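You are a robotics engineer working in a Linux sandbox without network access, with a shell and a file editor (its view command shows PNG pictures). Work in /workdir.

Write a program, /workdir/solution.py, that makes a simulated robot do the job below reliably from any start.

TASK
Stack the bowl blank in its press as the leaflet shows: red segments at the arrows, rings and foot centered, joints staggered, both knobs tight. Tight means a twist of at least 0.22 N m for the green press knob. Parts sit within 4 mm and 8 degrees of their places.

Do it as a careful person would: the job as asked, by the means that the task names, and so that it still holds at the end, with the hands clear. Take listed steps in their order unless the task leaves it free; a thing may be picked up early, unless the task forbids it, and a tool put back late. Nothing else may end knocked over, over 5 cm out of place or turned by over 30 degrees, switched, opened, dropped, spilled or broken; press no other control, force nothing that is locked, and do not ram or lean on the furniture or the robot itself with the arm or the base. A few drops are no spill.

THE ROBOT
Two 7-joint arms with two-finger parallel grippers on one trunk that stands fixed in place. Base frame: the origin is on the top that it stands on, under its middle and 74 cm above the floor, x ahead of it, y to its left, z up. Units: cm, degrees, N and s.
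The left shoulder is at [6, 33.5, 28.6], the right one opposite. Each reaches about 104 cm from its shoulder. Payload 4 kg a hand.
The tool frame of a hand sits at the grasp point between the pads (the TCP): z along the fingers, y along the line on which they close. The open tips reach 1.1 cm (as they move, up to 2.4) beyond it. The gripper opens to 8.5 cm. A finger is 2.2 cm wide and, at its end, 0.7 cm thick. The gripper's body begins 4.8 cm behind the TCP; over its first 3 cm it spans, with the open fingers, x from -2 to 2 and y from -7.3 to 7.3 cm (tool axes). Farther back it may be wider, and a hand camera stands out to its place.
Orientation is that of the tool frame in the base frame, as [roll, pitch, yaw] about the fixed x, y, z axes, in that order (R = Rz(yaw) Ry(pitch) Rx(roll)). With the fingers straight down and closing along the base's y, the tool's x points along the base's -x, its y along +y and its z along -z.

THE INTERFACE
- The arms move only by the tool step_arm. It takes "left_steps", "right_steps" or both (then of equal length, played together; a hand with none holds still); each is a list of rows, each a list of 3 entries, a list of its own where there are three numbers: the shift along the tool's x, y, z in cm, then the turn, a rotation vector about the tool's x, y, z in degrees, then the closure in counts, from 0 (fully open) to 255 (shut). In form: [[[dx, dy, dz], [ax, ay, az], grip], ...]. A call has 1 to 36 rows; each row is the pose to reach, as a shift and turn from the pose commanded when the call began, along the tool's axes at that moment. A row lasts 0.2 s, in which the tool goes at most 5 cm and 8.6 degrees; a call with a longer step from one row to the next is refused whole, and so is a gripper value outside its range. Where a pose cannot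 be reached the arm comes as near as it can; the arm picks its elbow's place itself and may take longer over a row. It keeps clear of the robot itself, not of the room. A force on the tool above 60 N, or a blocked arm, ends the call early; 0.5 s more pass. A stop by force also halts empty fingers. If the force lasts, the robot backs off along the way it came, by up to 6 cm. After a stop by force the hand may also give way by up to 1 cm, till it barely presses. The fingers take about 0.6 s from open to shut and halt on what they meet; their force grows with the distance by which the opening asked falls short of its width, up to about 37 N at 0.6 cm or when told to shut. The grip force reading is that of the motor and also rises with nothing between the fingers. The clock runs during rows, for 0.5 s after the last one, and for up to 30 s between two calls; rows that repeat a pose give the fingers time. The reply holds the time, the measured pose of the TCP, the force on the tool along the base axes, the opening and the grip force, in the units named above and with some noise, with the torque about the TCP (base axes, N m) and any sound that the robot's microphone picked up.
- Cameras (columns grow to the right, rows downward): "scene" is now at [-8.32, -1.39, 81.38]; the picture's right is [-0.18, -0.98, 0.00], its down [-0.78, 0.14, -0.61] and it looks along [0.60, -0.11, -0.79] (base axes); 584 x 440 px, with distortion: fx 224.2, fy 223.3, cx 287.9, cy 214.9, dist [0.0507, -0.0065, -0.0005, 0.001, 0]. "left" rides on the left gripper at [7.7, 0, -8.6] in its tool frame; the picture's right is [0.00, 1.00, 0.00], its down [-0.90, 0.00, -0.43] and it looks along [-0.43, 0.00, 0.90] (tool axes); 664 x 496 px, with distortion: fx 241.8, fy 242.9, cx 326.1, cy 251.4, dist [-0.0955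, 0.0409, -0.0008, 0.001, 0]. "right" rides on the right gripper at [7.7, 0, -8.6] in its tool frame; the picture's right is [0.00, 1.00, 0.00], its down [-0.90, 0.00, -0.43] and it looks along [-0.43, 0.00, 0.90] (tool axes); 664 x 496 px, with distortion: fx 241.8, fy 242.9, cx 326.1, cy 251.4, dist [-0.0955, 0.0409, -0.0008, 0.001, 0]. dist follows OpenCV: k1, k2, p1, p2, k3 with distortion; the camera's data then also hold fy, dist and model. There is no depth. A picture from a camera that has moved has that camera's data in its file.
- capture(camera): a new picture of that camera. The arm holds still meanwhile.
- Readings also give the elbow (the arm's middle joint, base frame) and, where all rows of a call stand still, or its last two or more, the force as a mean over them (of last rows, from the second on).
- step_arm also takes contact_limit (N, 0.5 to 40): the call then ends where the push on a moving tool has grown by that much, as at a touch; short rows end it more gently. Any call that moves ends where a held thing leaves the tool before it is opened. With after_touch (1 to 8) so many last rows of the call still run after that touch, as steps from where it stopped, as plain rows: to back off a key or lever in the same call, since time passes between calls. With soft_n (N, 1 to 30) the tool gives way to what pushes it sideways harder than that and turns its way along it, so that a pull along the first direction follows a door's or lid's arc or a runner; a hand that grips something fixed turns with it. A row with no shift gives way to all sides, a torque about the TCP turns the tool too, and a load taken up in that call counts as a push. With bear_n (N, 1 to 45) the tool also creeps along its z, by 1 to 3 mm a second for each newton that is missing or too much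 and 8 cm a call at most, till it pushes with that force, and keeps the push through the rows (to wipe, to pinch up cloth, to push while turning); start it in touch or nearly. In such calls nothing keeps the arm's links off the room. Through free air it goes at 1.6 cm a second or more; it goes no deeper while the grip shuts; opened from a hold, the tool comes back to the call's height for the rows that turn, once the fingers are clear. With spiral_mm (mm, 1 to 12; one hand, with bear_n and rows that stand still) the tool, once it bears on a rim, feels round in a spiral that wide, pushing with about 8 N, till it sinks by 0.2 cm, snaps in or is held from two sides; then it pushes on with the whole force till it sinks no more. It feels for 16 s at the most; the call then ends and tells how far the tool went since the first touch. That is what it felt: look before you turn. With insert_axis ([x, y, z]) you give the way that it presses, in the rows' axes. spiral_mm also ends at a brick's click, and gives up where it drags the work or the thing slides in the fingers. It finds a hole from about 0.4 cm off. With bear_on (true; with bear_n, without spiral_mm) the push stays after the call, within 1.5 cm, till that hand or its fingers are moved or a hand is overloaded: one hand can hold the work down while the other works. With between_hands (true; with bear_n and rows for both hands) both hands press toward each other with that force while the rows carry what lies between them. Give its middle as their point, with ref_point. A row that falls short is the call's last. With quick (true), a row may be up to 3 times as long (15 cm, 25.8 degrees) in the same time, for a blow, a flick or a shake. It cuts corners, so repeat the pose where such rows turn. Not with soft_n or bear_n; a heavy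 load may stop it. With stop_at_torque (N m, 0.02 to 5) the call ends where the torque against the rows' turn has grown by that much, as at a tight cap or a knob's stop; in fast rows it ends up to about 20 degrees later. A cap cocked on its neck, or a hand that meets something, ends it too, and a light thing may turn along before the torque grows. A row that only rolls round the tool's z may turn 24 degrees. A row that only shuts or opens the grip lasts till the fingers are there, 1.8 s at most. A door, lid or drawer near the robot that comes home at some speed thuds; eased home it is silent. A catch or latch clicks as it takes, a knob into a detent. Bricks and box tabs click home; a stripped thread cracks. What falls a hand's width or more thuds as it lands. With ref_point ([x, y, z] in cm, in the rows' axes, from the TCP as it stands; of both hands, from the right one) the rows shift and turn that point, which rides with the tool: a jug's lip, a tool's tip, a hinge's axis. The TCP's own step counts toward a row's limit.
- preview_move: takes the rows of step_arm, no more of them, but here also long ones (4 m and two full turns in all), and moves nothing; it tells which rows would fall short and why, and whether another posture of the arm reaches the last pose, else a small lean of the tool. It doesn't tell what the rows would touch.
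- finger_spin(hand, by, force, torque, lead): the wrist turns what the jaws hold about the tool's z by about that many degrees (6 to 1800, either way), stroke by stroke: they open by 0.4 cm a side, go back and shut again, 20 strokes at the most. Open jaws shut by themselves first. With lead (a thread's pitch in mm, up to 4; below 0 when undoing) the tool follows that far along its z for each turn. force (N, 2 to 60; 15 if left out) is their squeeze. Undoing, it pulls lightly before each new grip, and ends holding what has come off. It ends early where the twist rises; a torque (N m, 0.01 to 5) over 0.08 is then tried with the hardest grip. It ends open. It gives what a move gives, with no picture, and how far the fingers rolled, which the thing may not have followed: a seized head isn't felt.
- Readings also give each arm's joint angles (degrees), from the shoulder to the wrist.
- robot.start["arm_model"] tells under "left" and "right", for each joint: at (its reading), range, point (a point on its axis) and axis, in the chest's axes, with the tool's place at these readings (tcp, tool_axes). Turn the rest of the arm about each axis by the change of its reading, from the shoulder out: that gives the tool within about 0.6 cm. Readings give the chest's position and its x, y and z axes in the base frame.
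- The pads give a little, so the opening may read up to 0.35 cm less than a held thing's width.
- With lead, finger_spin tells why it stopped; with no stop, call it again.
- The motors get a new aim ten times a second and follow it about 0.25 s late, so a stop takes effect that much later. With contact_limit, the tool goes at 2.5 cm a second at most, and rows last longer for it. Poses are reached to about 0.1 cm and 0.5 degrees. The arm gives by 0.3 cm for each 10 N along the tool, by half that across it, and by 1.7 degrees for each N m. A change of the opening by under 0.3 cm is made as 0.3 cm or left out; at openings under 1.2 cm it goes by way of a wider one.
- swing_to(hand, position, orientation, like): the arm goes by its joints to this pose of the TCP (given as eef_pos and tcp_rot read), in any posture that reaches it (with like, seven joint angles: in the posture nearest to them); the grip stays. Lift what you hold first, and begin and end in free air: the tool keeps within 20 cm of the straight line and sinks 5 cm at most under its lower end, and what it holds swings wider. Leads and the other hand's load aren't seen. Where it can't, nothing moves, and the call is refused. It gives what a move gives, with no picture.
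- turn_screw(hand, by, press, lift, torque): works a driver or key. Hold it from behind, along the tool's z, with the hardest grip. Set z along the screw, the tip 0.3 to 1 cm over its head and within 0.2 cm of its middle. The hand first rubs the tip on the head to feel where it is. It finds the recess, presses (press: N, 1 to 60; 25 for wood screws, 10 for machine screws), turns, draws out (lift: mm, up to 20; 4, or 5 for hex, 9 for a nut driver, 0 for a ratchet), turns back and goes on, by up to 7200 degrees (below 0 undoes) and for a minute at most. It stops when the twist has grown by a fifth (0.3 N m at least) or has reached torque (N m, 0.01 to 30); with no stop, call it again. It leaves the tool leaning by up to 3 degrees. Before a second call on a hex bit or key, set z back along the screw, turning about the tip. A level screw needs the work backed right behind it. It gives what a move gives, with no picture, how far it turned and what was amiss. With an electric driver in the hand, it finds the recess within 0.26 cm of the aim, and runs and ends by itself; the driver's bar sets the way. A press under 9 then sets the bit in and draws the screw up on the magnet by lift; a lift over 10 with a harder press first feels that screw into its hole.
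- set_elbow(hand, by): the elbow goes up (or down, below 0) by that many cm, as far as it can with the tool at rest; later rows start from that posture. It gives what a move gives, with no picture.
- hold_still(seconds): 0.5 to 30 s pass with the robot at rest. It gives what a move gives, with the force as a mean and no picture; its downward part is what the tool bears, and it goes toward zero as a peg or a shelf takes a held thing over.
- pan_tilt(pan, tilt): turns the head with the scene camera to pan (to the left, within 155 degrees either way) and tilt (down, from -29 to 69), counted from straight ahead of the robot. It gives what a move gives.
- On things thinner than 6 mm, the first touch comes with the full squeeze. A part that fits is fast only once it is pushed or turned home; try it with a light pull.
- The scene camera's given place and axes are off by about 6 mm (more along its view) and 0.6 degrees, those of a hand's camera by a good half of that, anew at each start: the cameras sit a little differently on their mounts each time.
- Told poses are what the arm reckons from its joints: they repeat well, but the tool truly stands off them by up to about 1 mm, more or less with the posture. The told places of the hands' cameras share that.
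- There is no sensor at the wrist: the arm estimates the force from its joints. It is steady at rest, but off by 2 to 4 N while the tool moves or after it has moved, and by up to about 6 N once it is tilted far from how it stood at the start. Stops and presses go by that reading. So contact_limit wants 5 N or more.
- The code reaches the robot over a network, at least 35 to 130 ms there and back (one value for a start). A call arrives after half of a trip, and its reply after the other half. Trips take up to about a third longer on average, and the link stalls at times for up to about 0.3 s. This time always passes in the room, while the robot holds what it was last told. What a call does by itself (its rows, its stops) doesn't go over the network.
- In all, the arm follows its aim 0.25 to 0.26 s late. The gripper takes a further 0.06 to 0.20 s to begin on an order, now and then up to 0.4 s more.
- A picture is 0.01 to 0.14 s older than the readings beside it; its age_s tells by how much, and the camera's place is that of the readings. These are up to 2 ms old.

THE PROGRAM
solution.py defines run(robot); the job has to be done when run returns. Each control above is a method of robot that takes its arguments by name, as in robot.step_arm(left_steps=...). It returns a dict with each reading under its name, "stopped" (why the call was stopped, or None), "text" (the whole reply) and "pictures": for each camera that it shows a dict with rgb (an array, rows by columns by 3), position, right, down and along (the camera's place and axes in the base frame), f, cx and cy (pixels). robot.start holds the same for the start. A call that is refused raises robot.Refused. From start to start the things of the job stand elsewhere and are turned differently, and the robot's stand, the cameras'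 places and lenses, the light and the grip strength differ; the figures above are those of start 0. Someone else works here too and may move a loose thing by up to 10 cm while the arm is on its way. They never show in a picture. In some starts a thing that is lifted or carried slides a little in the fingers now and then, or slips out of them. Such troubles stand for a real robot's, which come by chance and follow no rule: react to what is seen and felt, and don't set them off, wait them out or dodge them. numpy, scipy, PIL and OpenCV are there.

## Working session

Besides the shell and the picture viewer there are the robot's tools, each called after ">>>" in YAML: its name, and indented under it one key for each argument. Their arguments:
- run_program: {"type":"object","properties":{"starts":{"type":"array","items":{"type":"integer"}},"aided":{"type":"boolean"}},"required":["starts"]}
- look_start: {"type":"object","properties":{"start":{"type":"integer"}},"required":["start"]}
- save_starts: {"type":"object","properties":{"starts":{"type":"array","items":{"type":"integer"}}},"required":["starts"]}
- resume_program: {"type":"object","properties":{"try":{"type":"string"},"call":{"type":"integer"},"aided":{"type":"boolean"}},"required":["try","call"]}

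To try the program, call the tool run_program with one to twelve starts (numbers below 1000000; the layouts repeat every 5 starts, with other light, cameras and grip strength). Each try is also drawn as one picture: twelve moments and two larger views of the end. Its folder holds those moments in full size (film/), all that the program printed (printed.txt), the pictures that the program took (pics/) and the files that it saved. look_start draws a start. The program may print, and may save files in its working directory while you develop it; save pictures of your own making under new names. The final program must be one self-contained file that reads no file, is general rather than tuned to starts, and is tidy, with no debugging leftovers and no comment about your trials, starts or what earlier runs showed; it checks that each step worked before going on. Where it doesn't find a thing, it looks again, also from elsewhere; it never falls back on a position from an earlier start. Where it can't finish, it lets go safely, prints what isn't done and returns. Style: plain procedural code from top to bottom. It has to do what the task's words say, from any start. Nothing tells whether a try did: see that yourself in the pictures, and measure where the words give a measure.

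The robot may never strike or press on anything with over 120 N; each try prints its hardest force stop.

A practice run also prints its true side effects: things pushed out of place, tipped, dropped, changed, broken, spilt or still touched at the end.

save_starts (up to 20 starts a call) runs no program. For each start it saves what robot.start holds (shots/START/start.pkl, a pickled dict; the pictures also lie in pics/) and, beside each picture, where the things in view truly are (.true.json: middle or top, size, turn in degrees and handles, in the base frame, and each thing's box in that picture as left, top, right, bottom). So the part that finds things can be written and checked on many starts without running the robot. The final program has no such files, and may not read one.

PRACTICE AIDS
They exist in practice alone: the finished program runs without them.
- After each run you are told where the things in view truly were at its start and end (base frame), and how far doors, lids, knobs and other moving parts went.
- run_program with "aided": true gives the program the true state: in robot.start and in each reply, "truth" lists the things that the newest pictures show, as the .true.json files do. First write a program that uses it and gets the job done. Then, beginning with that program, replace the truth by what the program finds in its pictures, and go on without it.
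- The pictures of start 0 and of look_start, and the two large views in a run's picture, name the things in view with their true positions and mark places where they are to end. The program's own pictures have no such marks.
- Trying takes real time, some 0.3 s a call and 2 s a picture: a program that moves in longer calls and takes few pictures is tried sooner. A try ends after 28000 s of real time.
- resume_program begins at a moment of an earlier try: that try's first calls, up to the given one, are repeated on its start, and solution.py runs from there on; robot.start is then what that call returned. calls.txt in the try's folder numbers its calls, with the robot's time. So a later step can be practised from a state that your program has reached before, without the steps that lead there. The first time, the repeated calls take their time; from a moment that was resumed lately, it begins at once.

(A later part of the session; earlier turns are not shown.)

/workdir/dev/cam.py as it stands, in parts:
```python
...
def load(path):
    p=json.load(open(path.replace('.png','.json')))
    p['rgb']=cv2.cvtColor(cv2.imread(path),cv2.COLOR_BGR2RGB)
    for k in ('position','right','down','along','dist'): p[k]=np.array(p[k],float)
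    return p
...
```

View /workdir/v/a.png

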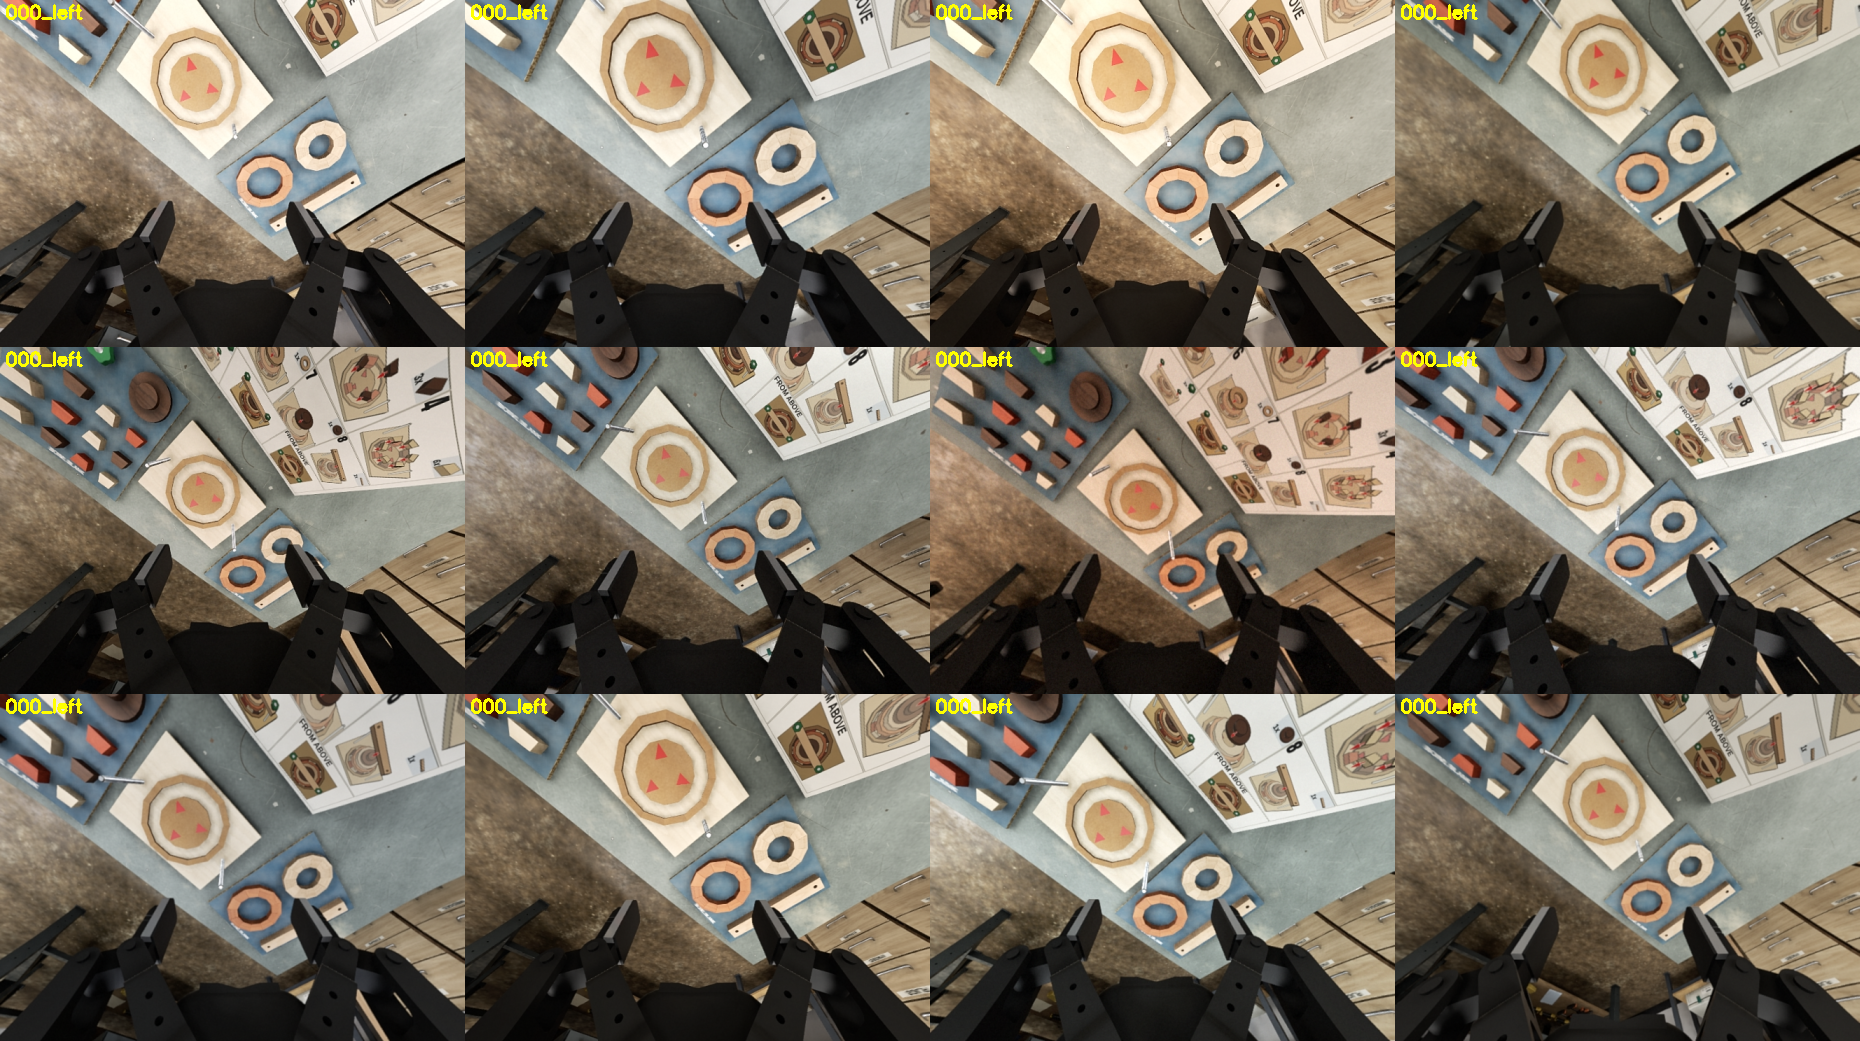

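```bash
cd /workdir; ls; ls dev runs shots; cat dev/cam.py; cat dev/mv2.py; cat solution.py
```

```text
dev
pics
runs
shots
solution.py
start0
v
dev:
ba.py
ba_parts.py
ba_parts2.py
ba_parts3.py
ba_press.py
cam.py
colours.py
mv.py
mv2.py
press0.pkl
sheet.py

runs:
002_start1
003_start0
004_start0
005_start0
006_start0

shots:
0
1
10
11
12
13
14
17
18
19
2
3
4
6
7
8
9
import numpy as np, cv2, json
def load(path):
    p=json.load(open(path.replace('.png','.json')))
    p['rgb']=cv2.cvtColor(cv2.imread(path),cv2.COLOR_BGR2RGB)
    for k in ('position','right','down','along','dist'): p[k]=np.array(p[k],float)
    return p
def K(p): return np.array([[p['f'],0,p['cx']],[0,p.get('fy',p['f']),p['cy']],[0,0,1]])
def Rc(p): return np.array([p['right'],p['down'],p['along']])
def proj(p,X):
    X=np.asarray(X,float); c=(X.reshape(-1,3)-p['position'])@Rc(p).T
    x=c[:,0]/c[:,2]; y=c[:,1]/c[:,2]; r2=x*x+y*y
    k1,k2,p1,p2,k3=p['dist']
    g=1+k1*r2+k2*r2*r2+k3*r2**3
    u=x*g+2*p1*x*y+p2*(r2+2*x*x); v=y*g+p1*(r2+2*y*y)+2*p2*x*y
    return np.stack([p['f']*u+p['cx'],p['fy']*v+p['cy']],-1).reshape(X.shape[:-1]+(2,))
def ray(p,uv):
    uv=np.asarray(uv,float).reshape(-1,1,2)
    n=cv2.undistortPointsIter(uv,K(p),p['dist'],None,None,(3,50,1e-9)).reshape(-1,2)
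    d=np.c_[n,np.ones(len(n))]@Rc(p)
    return d
def back(p,uv,z):
    d=ray(p,uv); t=(z-p['position'][2])/d[:,2]
    return p['position']+d*t[:,None]
def tri(ps,uvs):
    A=np.zeros((3,3));b=np.zeros(3)
    for p,uv in zip(ps,uvs):
        d=ray(p,uv)[0]; d/=np.linalg.norm(d); M=np.eye(3)-np.outer(d,d); A+=M; b+=M@p['position']
    return np.linalg.solve(A,b)
def ortho(p,c,half,z,res=0.05,yaw=0):
    # image right = direction yaw, image up = yaw+90
    if np.isscalar(half): half=(half,half)
    a=np.radians(yaw); u=np.array([np.cos(a),np.sin(a)]); v=np.array([-np.sin(a),np.cos(a)])
    xs=np.arange(-half[0],half[0]+1e-9,res); ys=np.arange(half[1],-half[1]-1e-9,-res)
    G=np.asarray(c[:2])+xs[None,:,None]*u+ys[:,None,None]*v
    X=np.concatenate([G,np.full(G.shape[:2]+(1,),float(z))],-1)
    uv=proj(p,X).astype(np.float32)
    bad=((X-p['position'])@p['along'])<1
    uv[bad]=-10
    return cv2.remap(p['rgb'],uv[...,0],uv[...,1],cv2.INTER_CUBIC)
def save(name,rgb): cv2.imwrite(name,cv2.cvtColor(rgb,cv2.COLOR_RGB2BGR))
import numpy as np, cv2
from scipy.spatial.transform import Rotation as Rot
np.set_printoptions(suppress=True,precision=2,linewidth=200)
ST={}; CMD={}
GRIP={'left':0,'right':0}
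def upd(r):
    for k,v in r.items():
        if k!='pictures': ST[k]=v
    return r
def pose(h):
    return np.array(ST[h+'_eef_pos'],float), Rot.from_euler('xyz',ST[h+'_tcp_rot'],degrees=True).as_matrix()
def down(yaw,tilt=0):
    a=np.radians(yaw);t=np.radians(tilt)
    d=np.array([np.cos(a),np.sin(a),0]);up=np.array([0,0,1.])
    z=d*np.sin(t)-up*np.cos(t); x=d*np.cos(t)+up*np.sin(t)
    return np.array([x,np.cross(z,x),z]).T
def move(robot,h,p,R=None,grip=None,step=3.5,ang=8,hold=0,**kw):
    if grip is not None: GRIP[h]=grip
    p=np.array(p,float)
    if h not in CMD: CMD[h]=pose(h)
    p0,R0=CMD[h]
    if R is None: R=R0
    d=R0.T@(p-p0); w=Rot.from_matrix(R0.T@R).as_rotvec(degrees=True)
    n=max(1,int(np.ceil(max(np.linalg.norm(d)/step,np.linalg.norm(w)/ang))))
    rows=[[list(d*min(i,n)/n),list(w*min(i,n)/n),GRIP[h]] for i in range(1,n+1+hold)]
    r=upd(robot.step_arm(**{h+'_steps':rows},**kw))
    CMD[h]=(p,R) if not r['stopped'] else pose(h)
    p1,R1=pose(h)
    print(h[0],p,'err',p1-p,Rot.from_matrix(R1@R.T).as_rotvec(degrees=True),r['stopped'] or '','t',r['time'],'j',r[h+'_joint angles'],'F',r[h+'_contact_force'],'w',r[h+'_width'])
    known=('time','left_','right_','chest','head')
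    for l in r['text'].split('\n'):
        if not l.startswith(known): print('    >>',l)
    return r
import numpy as np, cv2
from scipy.spatial.transform import Rotation as Rot
np.set_printoptions(suppress=True,precision=2,linewidth=200)
ST={}; CMD={}
GRIP={'left':0,'right':0}
def upd(r):
    for k,v in r.items():
        if k!='pictures': ST[k]=v
    return r
def pose(h):
    return np.array(ST[h+'_eef_pos'],float), Rot.from_euler('xyz',ST[h+'_tcp_rot'],degrees=True).as_matrix()
def down(yaw,tilt=0):
    a=np.radians(yaw);t=np.radians(tilt)
    d=np.array([np.cos(a),np.sin(a),0]);up=np.array([0,0,1.])
    z=d*np.sin(t)-up*np.cos(t); x=d*np.cos(t)+up*np.sin(t)
    return np.array([x,np.cross(z,x),z]).T
def move(robot,h,p,R=None,grip=None,step=3.5,ang=8,hold=0,**kw):
    if grip is not None: GRIP[h]=grip
    p=np.array(p,float)
    if h not in CMD: CMD[h]=pose(h)
    p0,R0=CMD[h]
    if R is None: R=R0
    d=R0.T@(p-p0); w=Rot.from_matrix(R0.T@R).as_rotvec(degrees=True)
    n=max(1,int(np.ceil(max(np.linalg.norm(d)/step,np.linalg.norm(w)/ang))))
    rows=[[list(d*min(i,n)/n),list(w*min(i,n)/n),GRIP[h]] for i in range(1,n+1+hold)]
    r=upd(robot.step_arm(**{h+'_steps':rows},**kw))
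    CMD[h]=(p,R) if not r['stopped'] else pose(h)
    p1,R1=pose(h)
    print(h[0],p,'err',p1-p,Rot.from_matrix(R1@R.T).as_rotvec(degrees=True),r['stopped'] or '','t',r['time'],'j',r[h+'_joint angles'],'F',r[h+'_contact_force'],'w',r[h+'_width'])
    known=('time','left_','right_','chest','head')
    for l in r['text'].split('\n'):
        if not l.startswith(known): print('    >>',l)
    return r
def run(robot):
    upd(robot.start)
    move(robot,'left',[60,30,30],down(200))
    move(robot,'right',[45,-10,25],down(100))
    P=np.array([41,3.7,20.])
    move(robot,'right',P,down(60,30))
    move(robot,'right',P)
    move(robot,'right',P,hold=5)
    for ax in (0,1,2):
        for k in (1,2,3,4,3,2,1,0,-1,-2,0):
            e=np.zeros(3); e[ax]=0.04*k
            move(robot,'right',P+e)
    for k in (.2,.4,.6,.8,.4,0,-.4,0): move(robot,'right',P,down(60+k,30))
    for z in (18,17,16,15.5,15,14.5,14,13,12,20,12,20): move(robot,'right',[41,3.7,z])
    move(robot,'right',[41,3.7,12],step=0.5)
    move(robot,'right',[41,3.7,11],step=0.1)
    move(robot,'right',[41,3.7,22])
    move(robot,'right',[32,-22,20],down(140,30))
    move(robot,'right',[28,-22,12],down(200,30))
    for p in ([23.1,-25.6],[18.4,-20.9],[13.6,-25.7],[18.3,-30.3],[23,-35],[27.7,-30.3],[32.5,-25.5],[37.2,-20.8]):
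        move(robot,'right',p+[7],down(225,30)); robot.capture(camera='right')
```

```bash
cd /workdir; cat dev/ba.py; cat dev/ba_press*.py | head -120; cat dev/sheet.py
```

```text
import sys; sys.path.insert(0,'dev')
from cam import *
from scipy.spatial.transform import Rotation as Rot
from scipy.optimize import least_squares
def rot(v): return cv2.Rodrigues(np.radians(np.asarray(v,float)))[0]
def corr(p,m,e=np.zeros(6)):
    R=Rc(p).T; R2=rot(e[3:])@R@rot(m[3:]); q=dict(p)
    q['position']=p['position']+R@m[:3]+e[:3]; q['right'],q['down'],q['along']=R2.T
    return q
def ngon(n,ap,ph=0):
    a=np.radians(ph+(np.arange(n)+.5)*360/n); return np.c_[np.cos(a),np.sin(a)]*ap/np.cos(np.pi/n)
def place(poly,x,y,yaw):
    c,s=np.cos(np.radians(yaw)),np.sin(np.radians(yaw)); return poly@np.array([[c,s],[-s,c]])+[x,y]
def edges(poly,z0,z1,k,hole=False,bottom=True,vert=False):
    """points, tangents, facing normal (zero: always seen)"""
    a=poly;b=np.roll(poly,-1,0); f=(np.arange(k)+1)/(k+1) if k>1 else np.array([.5])
    t=b-a; t=t/np.linalg.norm(t,axis=1)[:,None]; n=np.c_[t[:,1],-t[:,0]]*(-1 if hole else 1)
    P=(a[:,None]+(b-a)[:,None]*f[None,:,None]).reshape(-1,2); T=np.repeat(t,k,0); N=np.repeat(n,k,0); o=np.zeros((len(P),1))
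    out=[np.c_[P,o+z1,T,o,0*N,o]]
    if bottom: out.append(np.c_[P,o+z0,T,o,N,o])
    return np.vstack(out)
def grip_mask(p):
    m=np.ones(p['rgb'].shape[:2],np.uint8)
    cv2.fillPoly(m,[np.array([[0,400],[170,310],[215,275],[255,275],[255,385],[395,385],[395,275],[435,275],[480,310],[664,400],[664,496],[0,496]])],0)
    return m
def match(p,E,r,thr=6):
    P,T,N=E[:,:3],E[:,3:6],E[:,6:9]
    v=p['position']-P; v/=np.linalg.norm(v,axis=1)[:,None]
    ok=((N*v).sum(1)>0.25)|(np.abs(N).sum(1)==0)
    ok&=(-v@p['along'])>0.5
    uv=proj(p,P); t=proj(p,P+0.01*T)-uv; t/=np.linalg.norm(t,axis=1)[:,None]; n=np.c_[t[:,1],-t[:,0]]
    h,w=p['rgb'].shape[:2]
    ok&=(uv[:,0]>6)&(uv[:,0]<w-7)&(uv[:,1]>6)&(uv[:,1]<h-7)
    iu=np.clip(np.nan_to_num(uv),0,[w-1,h-1]).astype(int); ok&=grip_mask(p)[iu[:,1],iu[:,0]]>0
    idx=np.nonzero(ok)[0]
    if len(idx)==0: return idx,np.zeros((0,2)),np.zeros((0,2))
    uv,n,t=uv[idx],n[idx],t[idx]
    s=np.arange(-r-1,r+1.01,0.25); img=p['rgb'].astype(np.float32); prof=0
    for d in (-1,0,1):
        g=(uv[:,None]+s[None,:,None]*n[:,None]+d*t[:,None]).astype(np.float32)
        prof=prof+cv2.remap(img,g[...,0],g[...,1],cv2.INTER_CUBIC)/3
    g=np.linalg.norm(prof[:,4:]-prof[:,:-4],axis=2); s=s[2:-2]
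    pk=(g[:,1:-1]>=g[:,:-2])&(g[:,1:-1]>g[:,2:])
    sc=np.where(pk,np.sqrt(g[:,1:-1])*np.exp(-0.5*(s[1:-1]/(0.6*r))**2),0); j=sc.argmax(1)+1; i=np.arange(len(g))
    a,b,c=g[i,j-1],g[i,j],g[i,j+1]; off=s[j]+0.25*0.5*(a-c)/np.minimum(a-2*b+c,-1e-6)
    good=(sc.max(1)>0)&(b>thr)
    return idx[good],(uv+off[:,None]*n)[good],n[good]
def solve(views,model,g0,fixed=(),mounts=None,radii=(5,4,3,2,1.5,1.5),free_mount=True,esig=(0.05,0.05),prior={}):
    names=[k for k in g0 if k not in fixed]; hands=sorted({v['hand'] for v in views})
    x=np.r_[[g0[k] for k in names],np.concatenate([(mounts or {}).get(h,np.zeros(6)) for h in hands]),np.zeros(6*len(views))]; x0=x.copy()
    ng=len(names); nm=6*len(hands)
    def unpack(x):
        g=dict(g0); g.update(zip(names,x[:ng])); m={h:x[ng+6*i:ng+6*i+6] for i,h in enumerate(hands)}
        return g,m,[corr(v,m[v['hand']],x[ng+nm+6*i:ng+nm+6*i+6]) for i,v in enumerate(views)]
    for r in radii:
        g,m,C=unpack(x); E=model(g); M=[match(c,E,r) for c in C]
        def res(x):
            g,m,C=unpack(x); E=model(g)
            o=[((proj(c,E[i,:3])-q)*n).sum(1) for c,(i,q,n) in zip(C,M) if len(i)]
            o=np.concatenate(o); s=max(0.3,r/4); o=np.sign(o)*s*np.sqrt(np.log1p((o/s)**2))
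            e=x[ng+nm:].reshape(-1,6)/np.array([esig[0]]*3+[esig[1]]*3)
            return np.r_[o,e.ravel(),(x-x0)[ng:ng+nm]/(0.4 if free_mount else 0.003),[(g[k]-g0[k])/prior.get(k,3) for k in names]]
        x=least_squares(res,x,max_nfev=6).x
    g,m,C=unpack(x); E=model(g)
    print({k:round(float(v),3) for k,v in g.items()}); print({h:np.round(v,3).tolist() for h,v in m.items()})
    for i,(c,(j,q,n)) in enumerate(zip(C,M)):
        o=((proj(c,E[j,:3])-q)*n).sum(1) if len(j) else np.zeros(1)
        print(c['name'],len(j),'mad %.2f'%np.median(abs(o)),np.round(x[ng+nm+6*i:ng+nm+6*i+6],2))
    return g,m,C
def V(run,n):
    import glob
    f=glob.glob(f'runs/{run:03d}_*/pics/{n:03d}_*.png')[0]; p=load(f); p['hand']=f.split('_')[-1][:-4]; p['name']=f'{run}/{n}'; return p
def draw(c,E,sc=3,pad=12):
    P,N=E[:,:3],E[:,6:9]; v=c['position']-P; v/=np.linalg.norm(v,axis=1)[:,None]
    ok=(((N*v).sum(1)>0)|(np.abs(N).sum(1)==0))&((-v@c['along'])>0.4)
    uv=proj(c,P[ok]); h,w=c['rgb'].shape[:2]
    lo=np.clip(uv.min(0)-pad,0,[w-20,h-20]).astype(int); hi=np.clip(uv.max(0)+pad,lo+20,[w,h]).astype(int)
    im=cv2.resize(c['rgb'][lo[1]:hi[1],lo[0]:hi[0],::-1],None,fx=sc,fy=sc,interpolation=cv2.INTER_CUBIC)
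    for q in (uv-lo+0.5)*sc-0.5: cv2.circle(im,tuple((q*16).astype(int).tolist()),16,(255,0,255),-1,cv2.LINE_AA,4)
    return im
from ba import *
from sheet import sheet
views=[V(5,5),V(5,7),V(5,10),V(5,12),V(5,16),V(4,47),V(4,42),V(4,40),V(3,26),V(3,24),V(3,30),V(5,66),V(5,69),V(5,71),V(5,64)][:]
def model(g):
    pl=lambda p:place(p,g['x'],g['y'],g['yaw'])
    E=[edges(pl(ngon(12,g['fo'])),g['zb'],g['zf'],5),edges(pl(ngon(12,g['fi'])),g['zb'],g['zf'],5,hole=True),edges(pl(ngon(12,g['di'])),g['zb'],g['zd'],4),
       edges(pl(np.array([[1,-1],[1,1],[-1,1],[-1,-1]])*[g['L'],g['W']]),0,g['zb'],14)]
    for a in (-90,30,150):
        E.append(edges(pl(place(np.array([[g['a1'],0],[g['a0'],g['aw']],[g['a0'],-g['aw']]]),0,0,a)),0,g['zd']+0.01,4,bottom=False))
    return np.vstack(E)
g=dict(x=41.04,y=3.7,yaw=47.7,fo=9.25,fi=7.92,di=5.35,zb=2.2,zf=2.7,zd=2.7,L=13.5,W=10,a1=5.0,a0=2.6,aw=1.1)
g,m,C=solve(views,model,g,radii=(8,6,5,4,3,2,1.5,1.5))
import pickle; pickle.dump((g,m),open('dev/press0.pkl','wb'))
sheet([draw(C[i],model(g),2) for i in (4,6,7,11)],'v/a.png',2)
import sys,cv2,numpy as np
def sheet(fs,out,cols=3,scale=1.0,label=True):
    ims=[]
    for f in fs:
        im=cv2.imread(f) if isinstance(f,str) else f
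        if scale!=1: im=cv2.resize(im,None,fx=scale,fy=scale,interpolation=cv2.INTER_AREA if scale<1 else cv2.INTER_CUBIC)
        if label and isinstance(f,str): cv2.putText(im,f.split('/')[-1][:-4],(5,18),0,0.6,(0,255,255),2)
        ims.append(im)
    h=max(i.shape[0] for i in ims); w=max(i.shape[1] for i in ims)
    ims=[cv2.copyMakeBorder(i,0,h-i.shape[0],0,w-i.shape[1],0) for i in ims]
    while len(ims)%cols: ims.append(np.zeros_like(ims[0]))
    cv2.imwrite(out,np.vstack([np.hstack(ims[i:i+cols]) for i in range(0,len(ims),cols)]))
if __name__=='__main__':
    import glob
    d=sys.argv[1]; cols=int(sys.argv[2]); sc=float(sys.argv[3])
    fs=[sorted(glob.glob(f'{d}/pics/{int(a):03d}_*.png'))[0] for a in sys.argv[4:]]
    sheet(fs,'v/a.png',cols,sc)
```

View /workdir/start0/pics/000_scene.png

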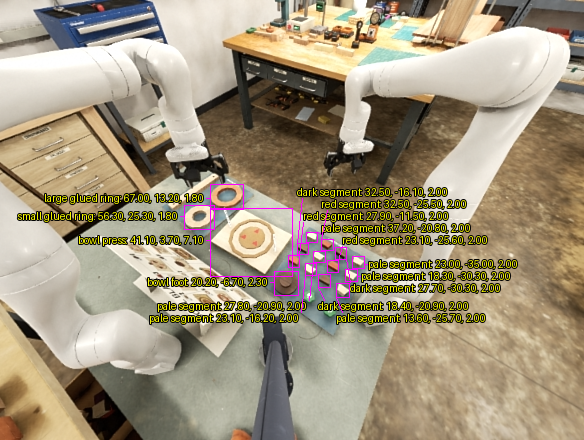

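```bash
cd /workdir; ls shots/0 shots/0/pics; cat shots/0/pics/*right*.true.json | head -c 3000; ls runs/005_start0/pics | head -100; python3 - <<'E'
import pickle
s=pickle.load(open('shots/0/start.pkl','rb'))
for k,v in s.items():
    if k=='pictures':
        for c,p in v.items(): print(c,{a:(b if a!='rgb' else b.shape) for a,b in p.items()})
    else: print(k,str(v)[:1500])
E
```

```text
shots/0:
pics
start.pkl

shots/0/pics:
000_left.json
000_left.png
000_left.true.json
000_right.json
000_right.png
000_right.true.json
000_scene.json
000_scene.png
000_scene.true.json
{"time_s": 0.0, "things": [{"name": "bowl press", "centre": [41.1, 3.7, 7.1], "size": [27.0, 20.0, 14.1], "yaw": 48.0, "tilt": 0, "foot_top_z": [0.0, 14.1], "box": [492, -129, 831, 254]}, {"name": "red segment", "centre": [23.1, -25.6, 2.0], "size": [2.4, 4.1, 2.2], "yaw": 135.0, "tilt": 0, "foot_top_z": [0.9, 3.1]}, {"name": "pale segment", "centre": [23.0, -35.0, 2.0], "size": [2.4, 4.1, 2.2], "yaw": -42.0, "tilt": 0, "foot_top_z": [0.9, 3.1]}, {"name": "dark segment", "centre": [18.4, -20.9, 2.0], "size": [2.4, 4.1, 2.2], "yaw": 139.0, "tilt": 0, "foot_top_z": [0.9, 3.1]}, {"name": "pale segment", "centre": [37.2, -20.8, 2.0], "size": [2.4, 4.1, 2.2], "yaw": 138.0, "tilt": 0, "foot_top_z": [0.9, 3.1], "box": [417, 68, 461, 114]}, {"name": "red segment", "centre": [27.9, -11.5, 2.0], "size": [2.4, 4.1, 2.2], "yaw": 136.0, "tilt": 0, "foot_top_z": [0.9, 3.1], "box": [528, -56, 609, 7]}, {"name": "pale segment", "centre": [27.8, -20.9, 2.0], "size": [2.4, 4.1, 2.2], "yaw": -47.0, "tilt": 0, "foot_top_z": [0.9, 3.1], "box": [428, -34, 483, 17]}, {"name": "dark segment", "centre": [27.7, -30.3, 2.0], "size": [2.4, 4.1, 2.2], "yaw": 131.0, "tilt": 0, "foot_top_z": [0.9, 3.1], "box": [340, -29, 384, 11]}, {"name":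 "pale segment", "centre": [13.6, -25.7, 2.0], "size": [2.4, 4.1, 2.2], "yaw": -49.0, "tilt": 0, "foot_top_z": [0.9, 3.1]}, {"name": "red segment", "centre": [32.5, -25.5, 2.0], "size": [2.4, 4.1, 2.2], "yaw": -47.0, "tilt": 0, "foot_top_z": [0.9, 3.1], "box": [378, 14, 421, 71]}, {"name": "pale segment", "centre": [23.1, -16.2, 2.0], "size": [2.4, 4.1, 2.2], "yaw": -44.0, "tilt": 0, "foot_top_z": [0.9, 3.1]}, {"name": "dark segment", "centre": [32.5, -16.1, 2.0], "size": [2.4, 4.1, 2.2], "yaw": 138.0, "tilt": 0, "foot_top_z": [0.9, 3.1], "box": [466, 5, 519, 67]}, {"name": "pale segment", "centre": [18.3, -30.3, 2.0], "size": [2.4, 4.1, 2.2], "yaw": -41.0, "tilt": 0, "foot_top_z": [0.9, 3.1]}, {"name": "large glued ring", "centre": [67.0, 13.2, 1.8], "size": [14.4, 14.4, 1.8], "yaw": 42.0, "tilt": 0, "foot_top_z": [0.9, 2.7], "box": [546, 263, 670, 343]}, {"name": "small glued ring", "centre": [56.3, 25.3, 1.8], "size": [12.0, 12.0, 1.8], "yaw": 52.0, "tilt": 0, "foot_top_z": [0.9, 2.7], "box": [670, 215, 730, 287]}, {"name": "bowl foot", "centre": [20.2, -6.7, 2.3], "size": [8.8, 8.8, 2.8], "yaw": 45.0, "tilt": 0, "foot_top_z": [0.9, 3.7]}]}000_left.json
000_left.png
000_right.json
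000_right.png
000_scene.json
000_scene.png
005_right.json
005_right.png
007_right.json
007_right.png
010_right.json
010_right.png
012_right.json
012_right.png
016_right.json
016_right.png
022_right.json
022_right.png
036_right.json
036_right.png
039_right.json
039_right.png
041_right.json
041_right.png
046_left.json
046_left.png
048_left.json
048_left.png
050_left.json
050_left.png
053_left.json
053_left.png
055_left.json
055_left.png
058_left.json
058_left.png
060_left.json
060_left.png
064_left.json
064_left.png
066_left.json
066_left.png
069_left.json
069_left.png
071_left.json
071_left.png
092_left.json
092_left.png
096_left.json
096_left.png
098_left.json
098_left.png
101_left.json
101_left.png
102_right.json
102_right.png
stopped None
text time: 0.0
left_eef_pos: [43.92, 13.47, 32.77]
left_tcp_rot: [-179.9, 0.0, -180.0]
left_contact_force: [0.0, 0.0, 0.0]
left_ft_torque: [0.0, 0.0, 0.0]
left_width: 8.53
left_gripper_force: 0.0
left_joint angles: [-0.9, 20.6, -40.5, 82.6, 13.3, 81.6, 140.3]
left_elbow: [20.38, 33.92, 68.11]
right_eef_pos: [49.87, -33.57, 24.43]
right_tcp_rot: [-180.0, 0.0, -180.0]
right_contact_force: [0.0, 0.0, 0.0]
right_ft_torque: [0.0, 0.0, 0.0]
right_width: 8.53
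right_gripper_force: 0.0
right_joint angles: [-22.8, 24.3, -31.8, 91.6, 13.6, 67.9, 168.1]
right_elbow: [21.41, -40.21, 67.07]
chest position: [-0.02, -0.0, 28.59]
chest axes: [[1.0, 0.0, 0.0], [0.0, 1.0, 0.0], [0.0, 0.0, 1.0]]
head pan, tilt: [-10.2, 52.6]
time 0.0
left_eef_pos [43.92, 13.47, 32.77]
left_tcp_rot [-179.9, 0.0, -180.0]
left_contact_force [0.0, 0.0, 0.0]
left_ft_torque [0.0, 0.0, 0.0]
left_width 8.53
left_gripper_force 0.0
left_joint angles [-0.9, 20.6, -40.5, 82.6, 13.3, 81.6, 140.3]
left_elbow [20.38, 33.92, 68.11]
right_eef_pos [49.87, -33.57, 24.43]
right_tcp_rot [-180.0, 0.0, -180.0]
right_contact_force [0.0, 0.0, 0.0]
right_ft_torque [0.0, 0.0, 0.0]
right_width 8.53
right_gripper_force 0.0
right_joint angles [-22.8, 24.3, -31.8, 91.6, 13.6, 67.9, 168.1]
right_elbow [21.41, -40.21, 67.07]
chest position [-0.02, -0.0, 28.59]
chest axes [[1.0, 0.0, 0.0], [0.0, 1.0, 0.0], [0.0, 0.0, 1.0]]
head pan, tilt [-10.2, 52.6]
scene {'position': array([-8.32, -1.39, 81.38]), 'right': array([-0.1777, -0.9841,  0.    ]), 'down': array([-0.7822,  0.1413, -0.6068]), 'along': array([ 0.5972, -0.1079, -0.7948]), 'f': 224.2, 'cx': 287.9, 'cy': 214.9, 'fy': 223.3, 'dist': array([ 0.0507, -0.0065, -0.0005,  0.001 ,  0.    ]), 'model': 'radial', 'age_s': 0.042, 'rgb': (440, 584, 3)}
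right {'position': array([ 42.2 , -33.51,  33.05]), 'right': array([ 1.e-04,  1.e+00, -6.e-04]), 'down': array([9.030e-01, 2.000e-04, 4.296e-01]), 'along': array([ 4.296e-01, -6.000e-04, -9.030e-01]), 'f': 241.8, 'cx': 326.1, 'cy': 251.4, 'fy': 242.9, 'dist': array([-0.0955,  0.0409, -0.0008,  0.001 ,  0.    ]), 'model': 'radial', 'age_s': 0.051, 'rgb': (496, 664, 3)}
left {'position': array([36.24, 13.53, 41.34]), 'right': array([-4.0e-04,  1.0e+00, -1.4e-03]), 'down': array([9.029e-01, 8.000e-04, 4.298e-01]), 'along': array([ 0.4298, -0.0011, -0.9029]), 'f': 241.8, 'cx': 326.1, 'cy': 251.4, 'fy': 242.9, 'dist': array([-0.0955,  0.0409, -0.0008,  0.001 ,  0.    ]), 'model': 'radial', 'age_s': 0.04, 'rgb': (496, 664, 3)}
arm_model {'left': {'at': [-0.89, 20.61, -40.53, 82.59, 13.33, 81.63, 140.27], 'range': [[-175.0, 175.0], [-126.0, 126.0], [-175.0, 175.0], [2.0, 145.0], [-175.0, 175.0], [-117.0, 117.0], [-175.0, 175.0]], 'point': [[6.0, 33.0, -12.83], [5.99, 33.54, 0.0], [13.39, 34.29, 19.7], [20.41, 33.91, 39.53], [35.88, 20.23, 36.67], [43.93, 13.52, 35.13], [43.93, 13.49, 18.39]], 'axis': [[0.0, 0.0, -1.0], [-0.0154, 0.9999, 0.0], [0.3519, 0.0054, 0.936], [0.5965, 0.7693, -0.2287], [0.7607, -0.6328, -0.1446], [0.6395, 0.7688, -0.0005], [0.0004, -0.001, -1.0]], 'slides': [False, False, False, False, False, False, False], 'tcp': [43.93, 13.47, 4.18], 'tool_axes': [[-1.0, 0.0004, -0.0004], [0.0004, 1.0, -0.001], [0.0004, -0.001, -1.0]]}, 'right': {'at': [-22.78, 24.32, -31.78, 91.65, 13.57, 67.9, 168.11], 'range': [[-175.0, 175.0], [-126.0, 126.0], [-175.0, 175.0], [2.0, 145.0], [-175.0, 175.0], [-117.0, 117.0], [-175.0, 175.0]], 'point': [[6.0, -33.0, -12.83], [5.79, -33.5, 0.0], [13.53, -37.44, 19.18], [21.45, -40.17, 38.49], [40.28, -35.59, 30.78], [49.88, -33.56, 26.8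], [49.88, -33.55, 10.06]], 'axis': [[0.0, 0.0, 1.0], [0.3872, 0.922, 0.0], [-0.3796, 0.1594, -0.9113], [-0.1134, 0.9696, 0.2169], [-0.9069, -0.1902, 0.3761], [-0.2055, 0.9787, -0.0006], [-0.0003, 0.0005, 1.0]], 'slides': [False, False, False, False, False, False, False], 'tcp': [49.88, -33.56, -4.15], 'tool_axes': [[-1.0, 0.0005, -0.0003], [0.0005, 1.0, -0.0005], [0.0003, -0.0005, -1.0]]}}
```

```bash
cd /workdir; python3 dev/sheet.py runs/005_start0 3 0.9 5 12 22 36 41 46 53 64 96
```

```text
(no output)
```

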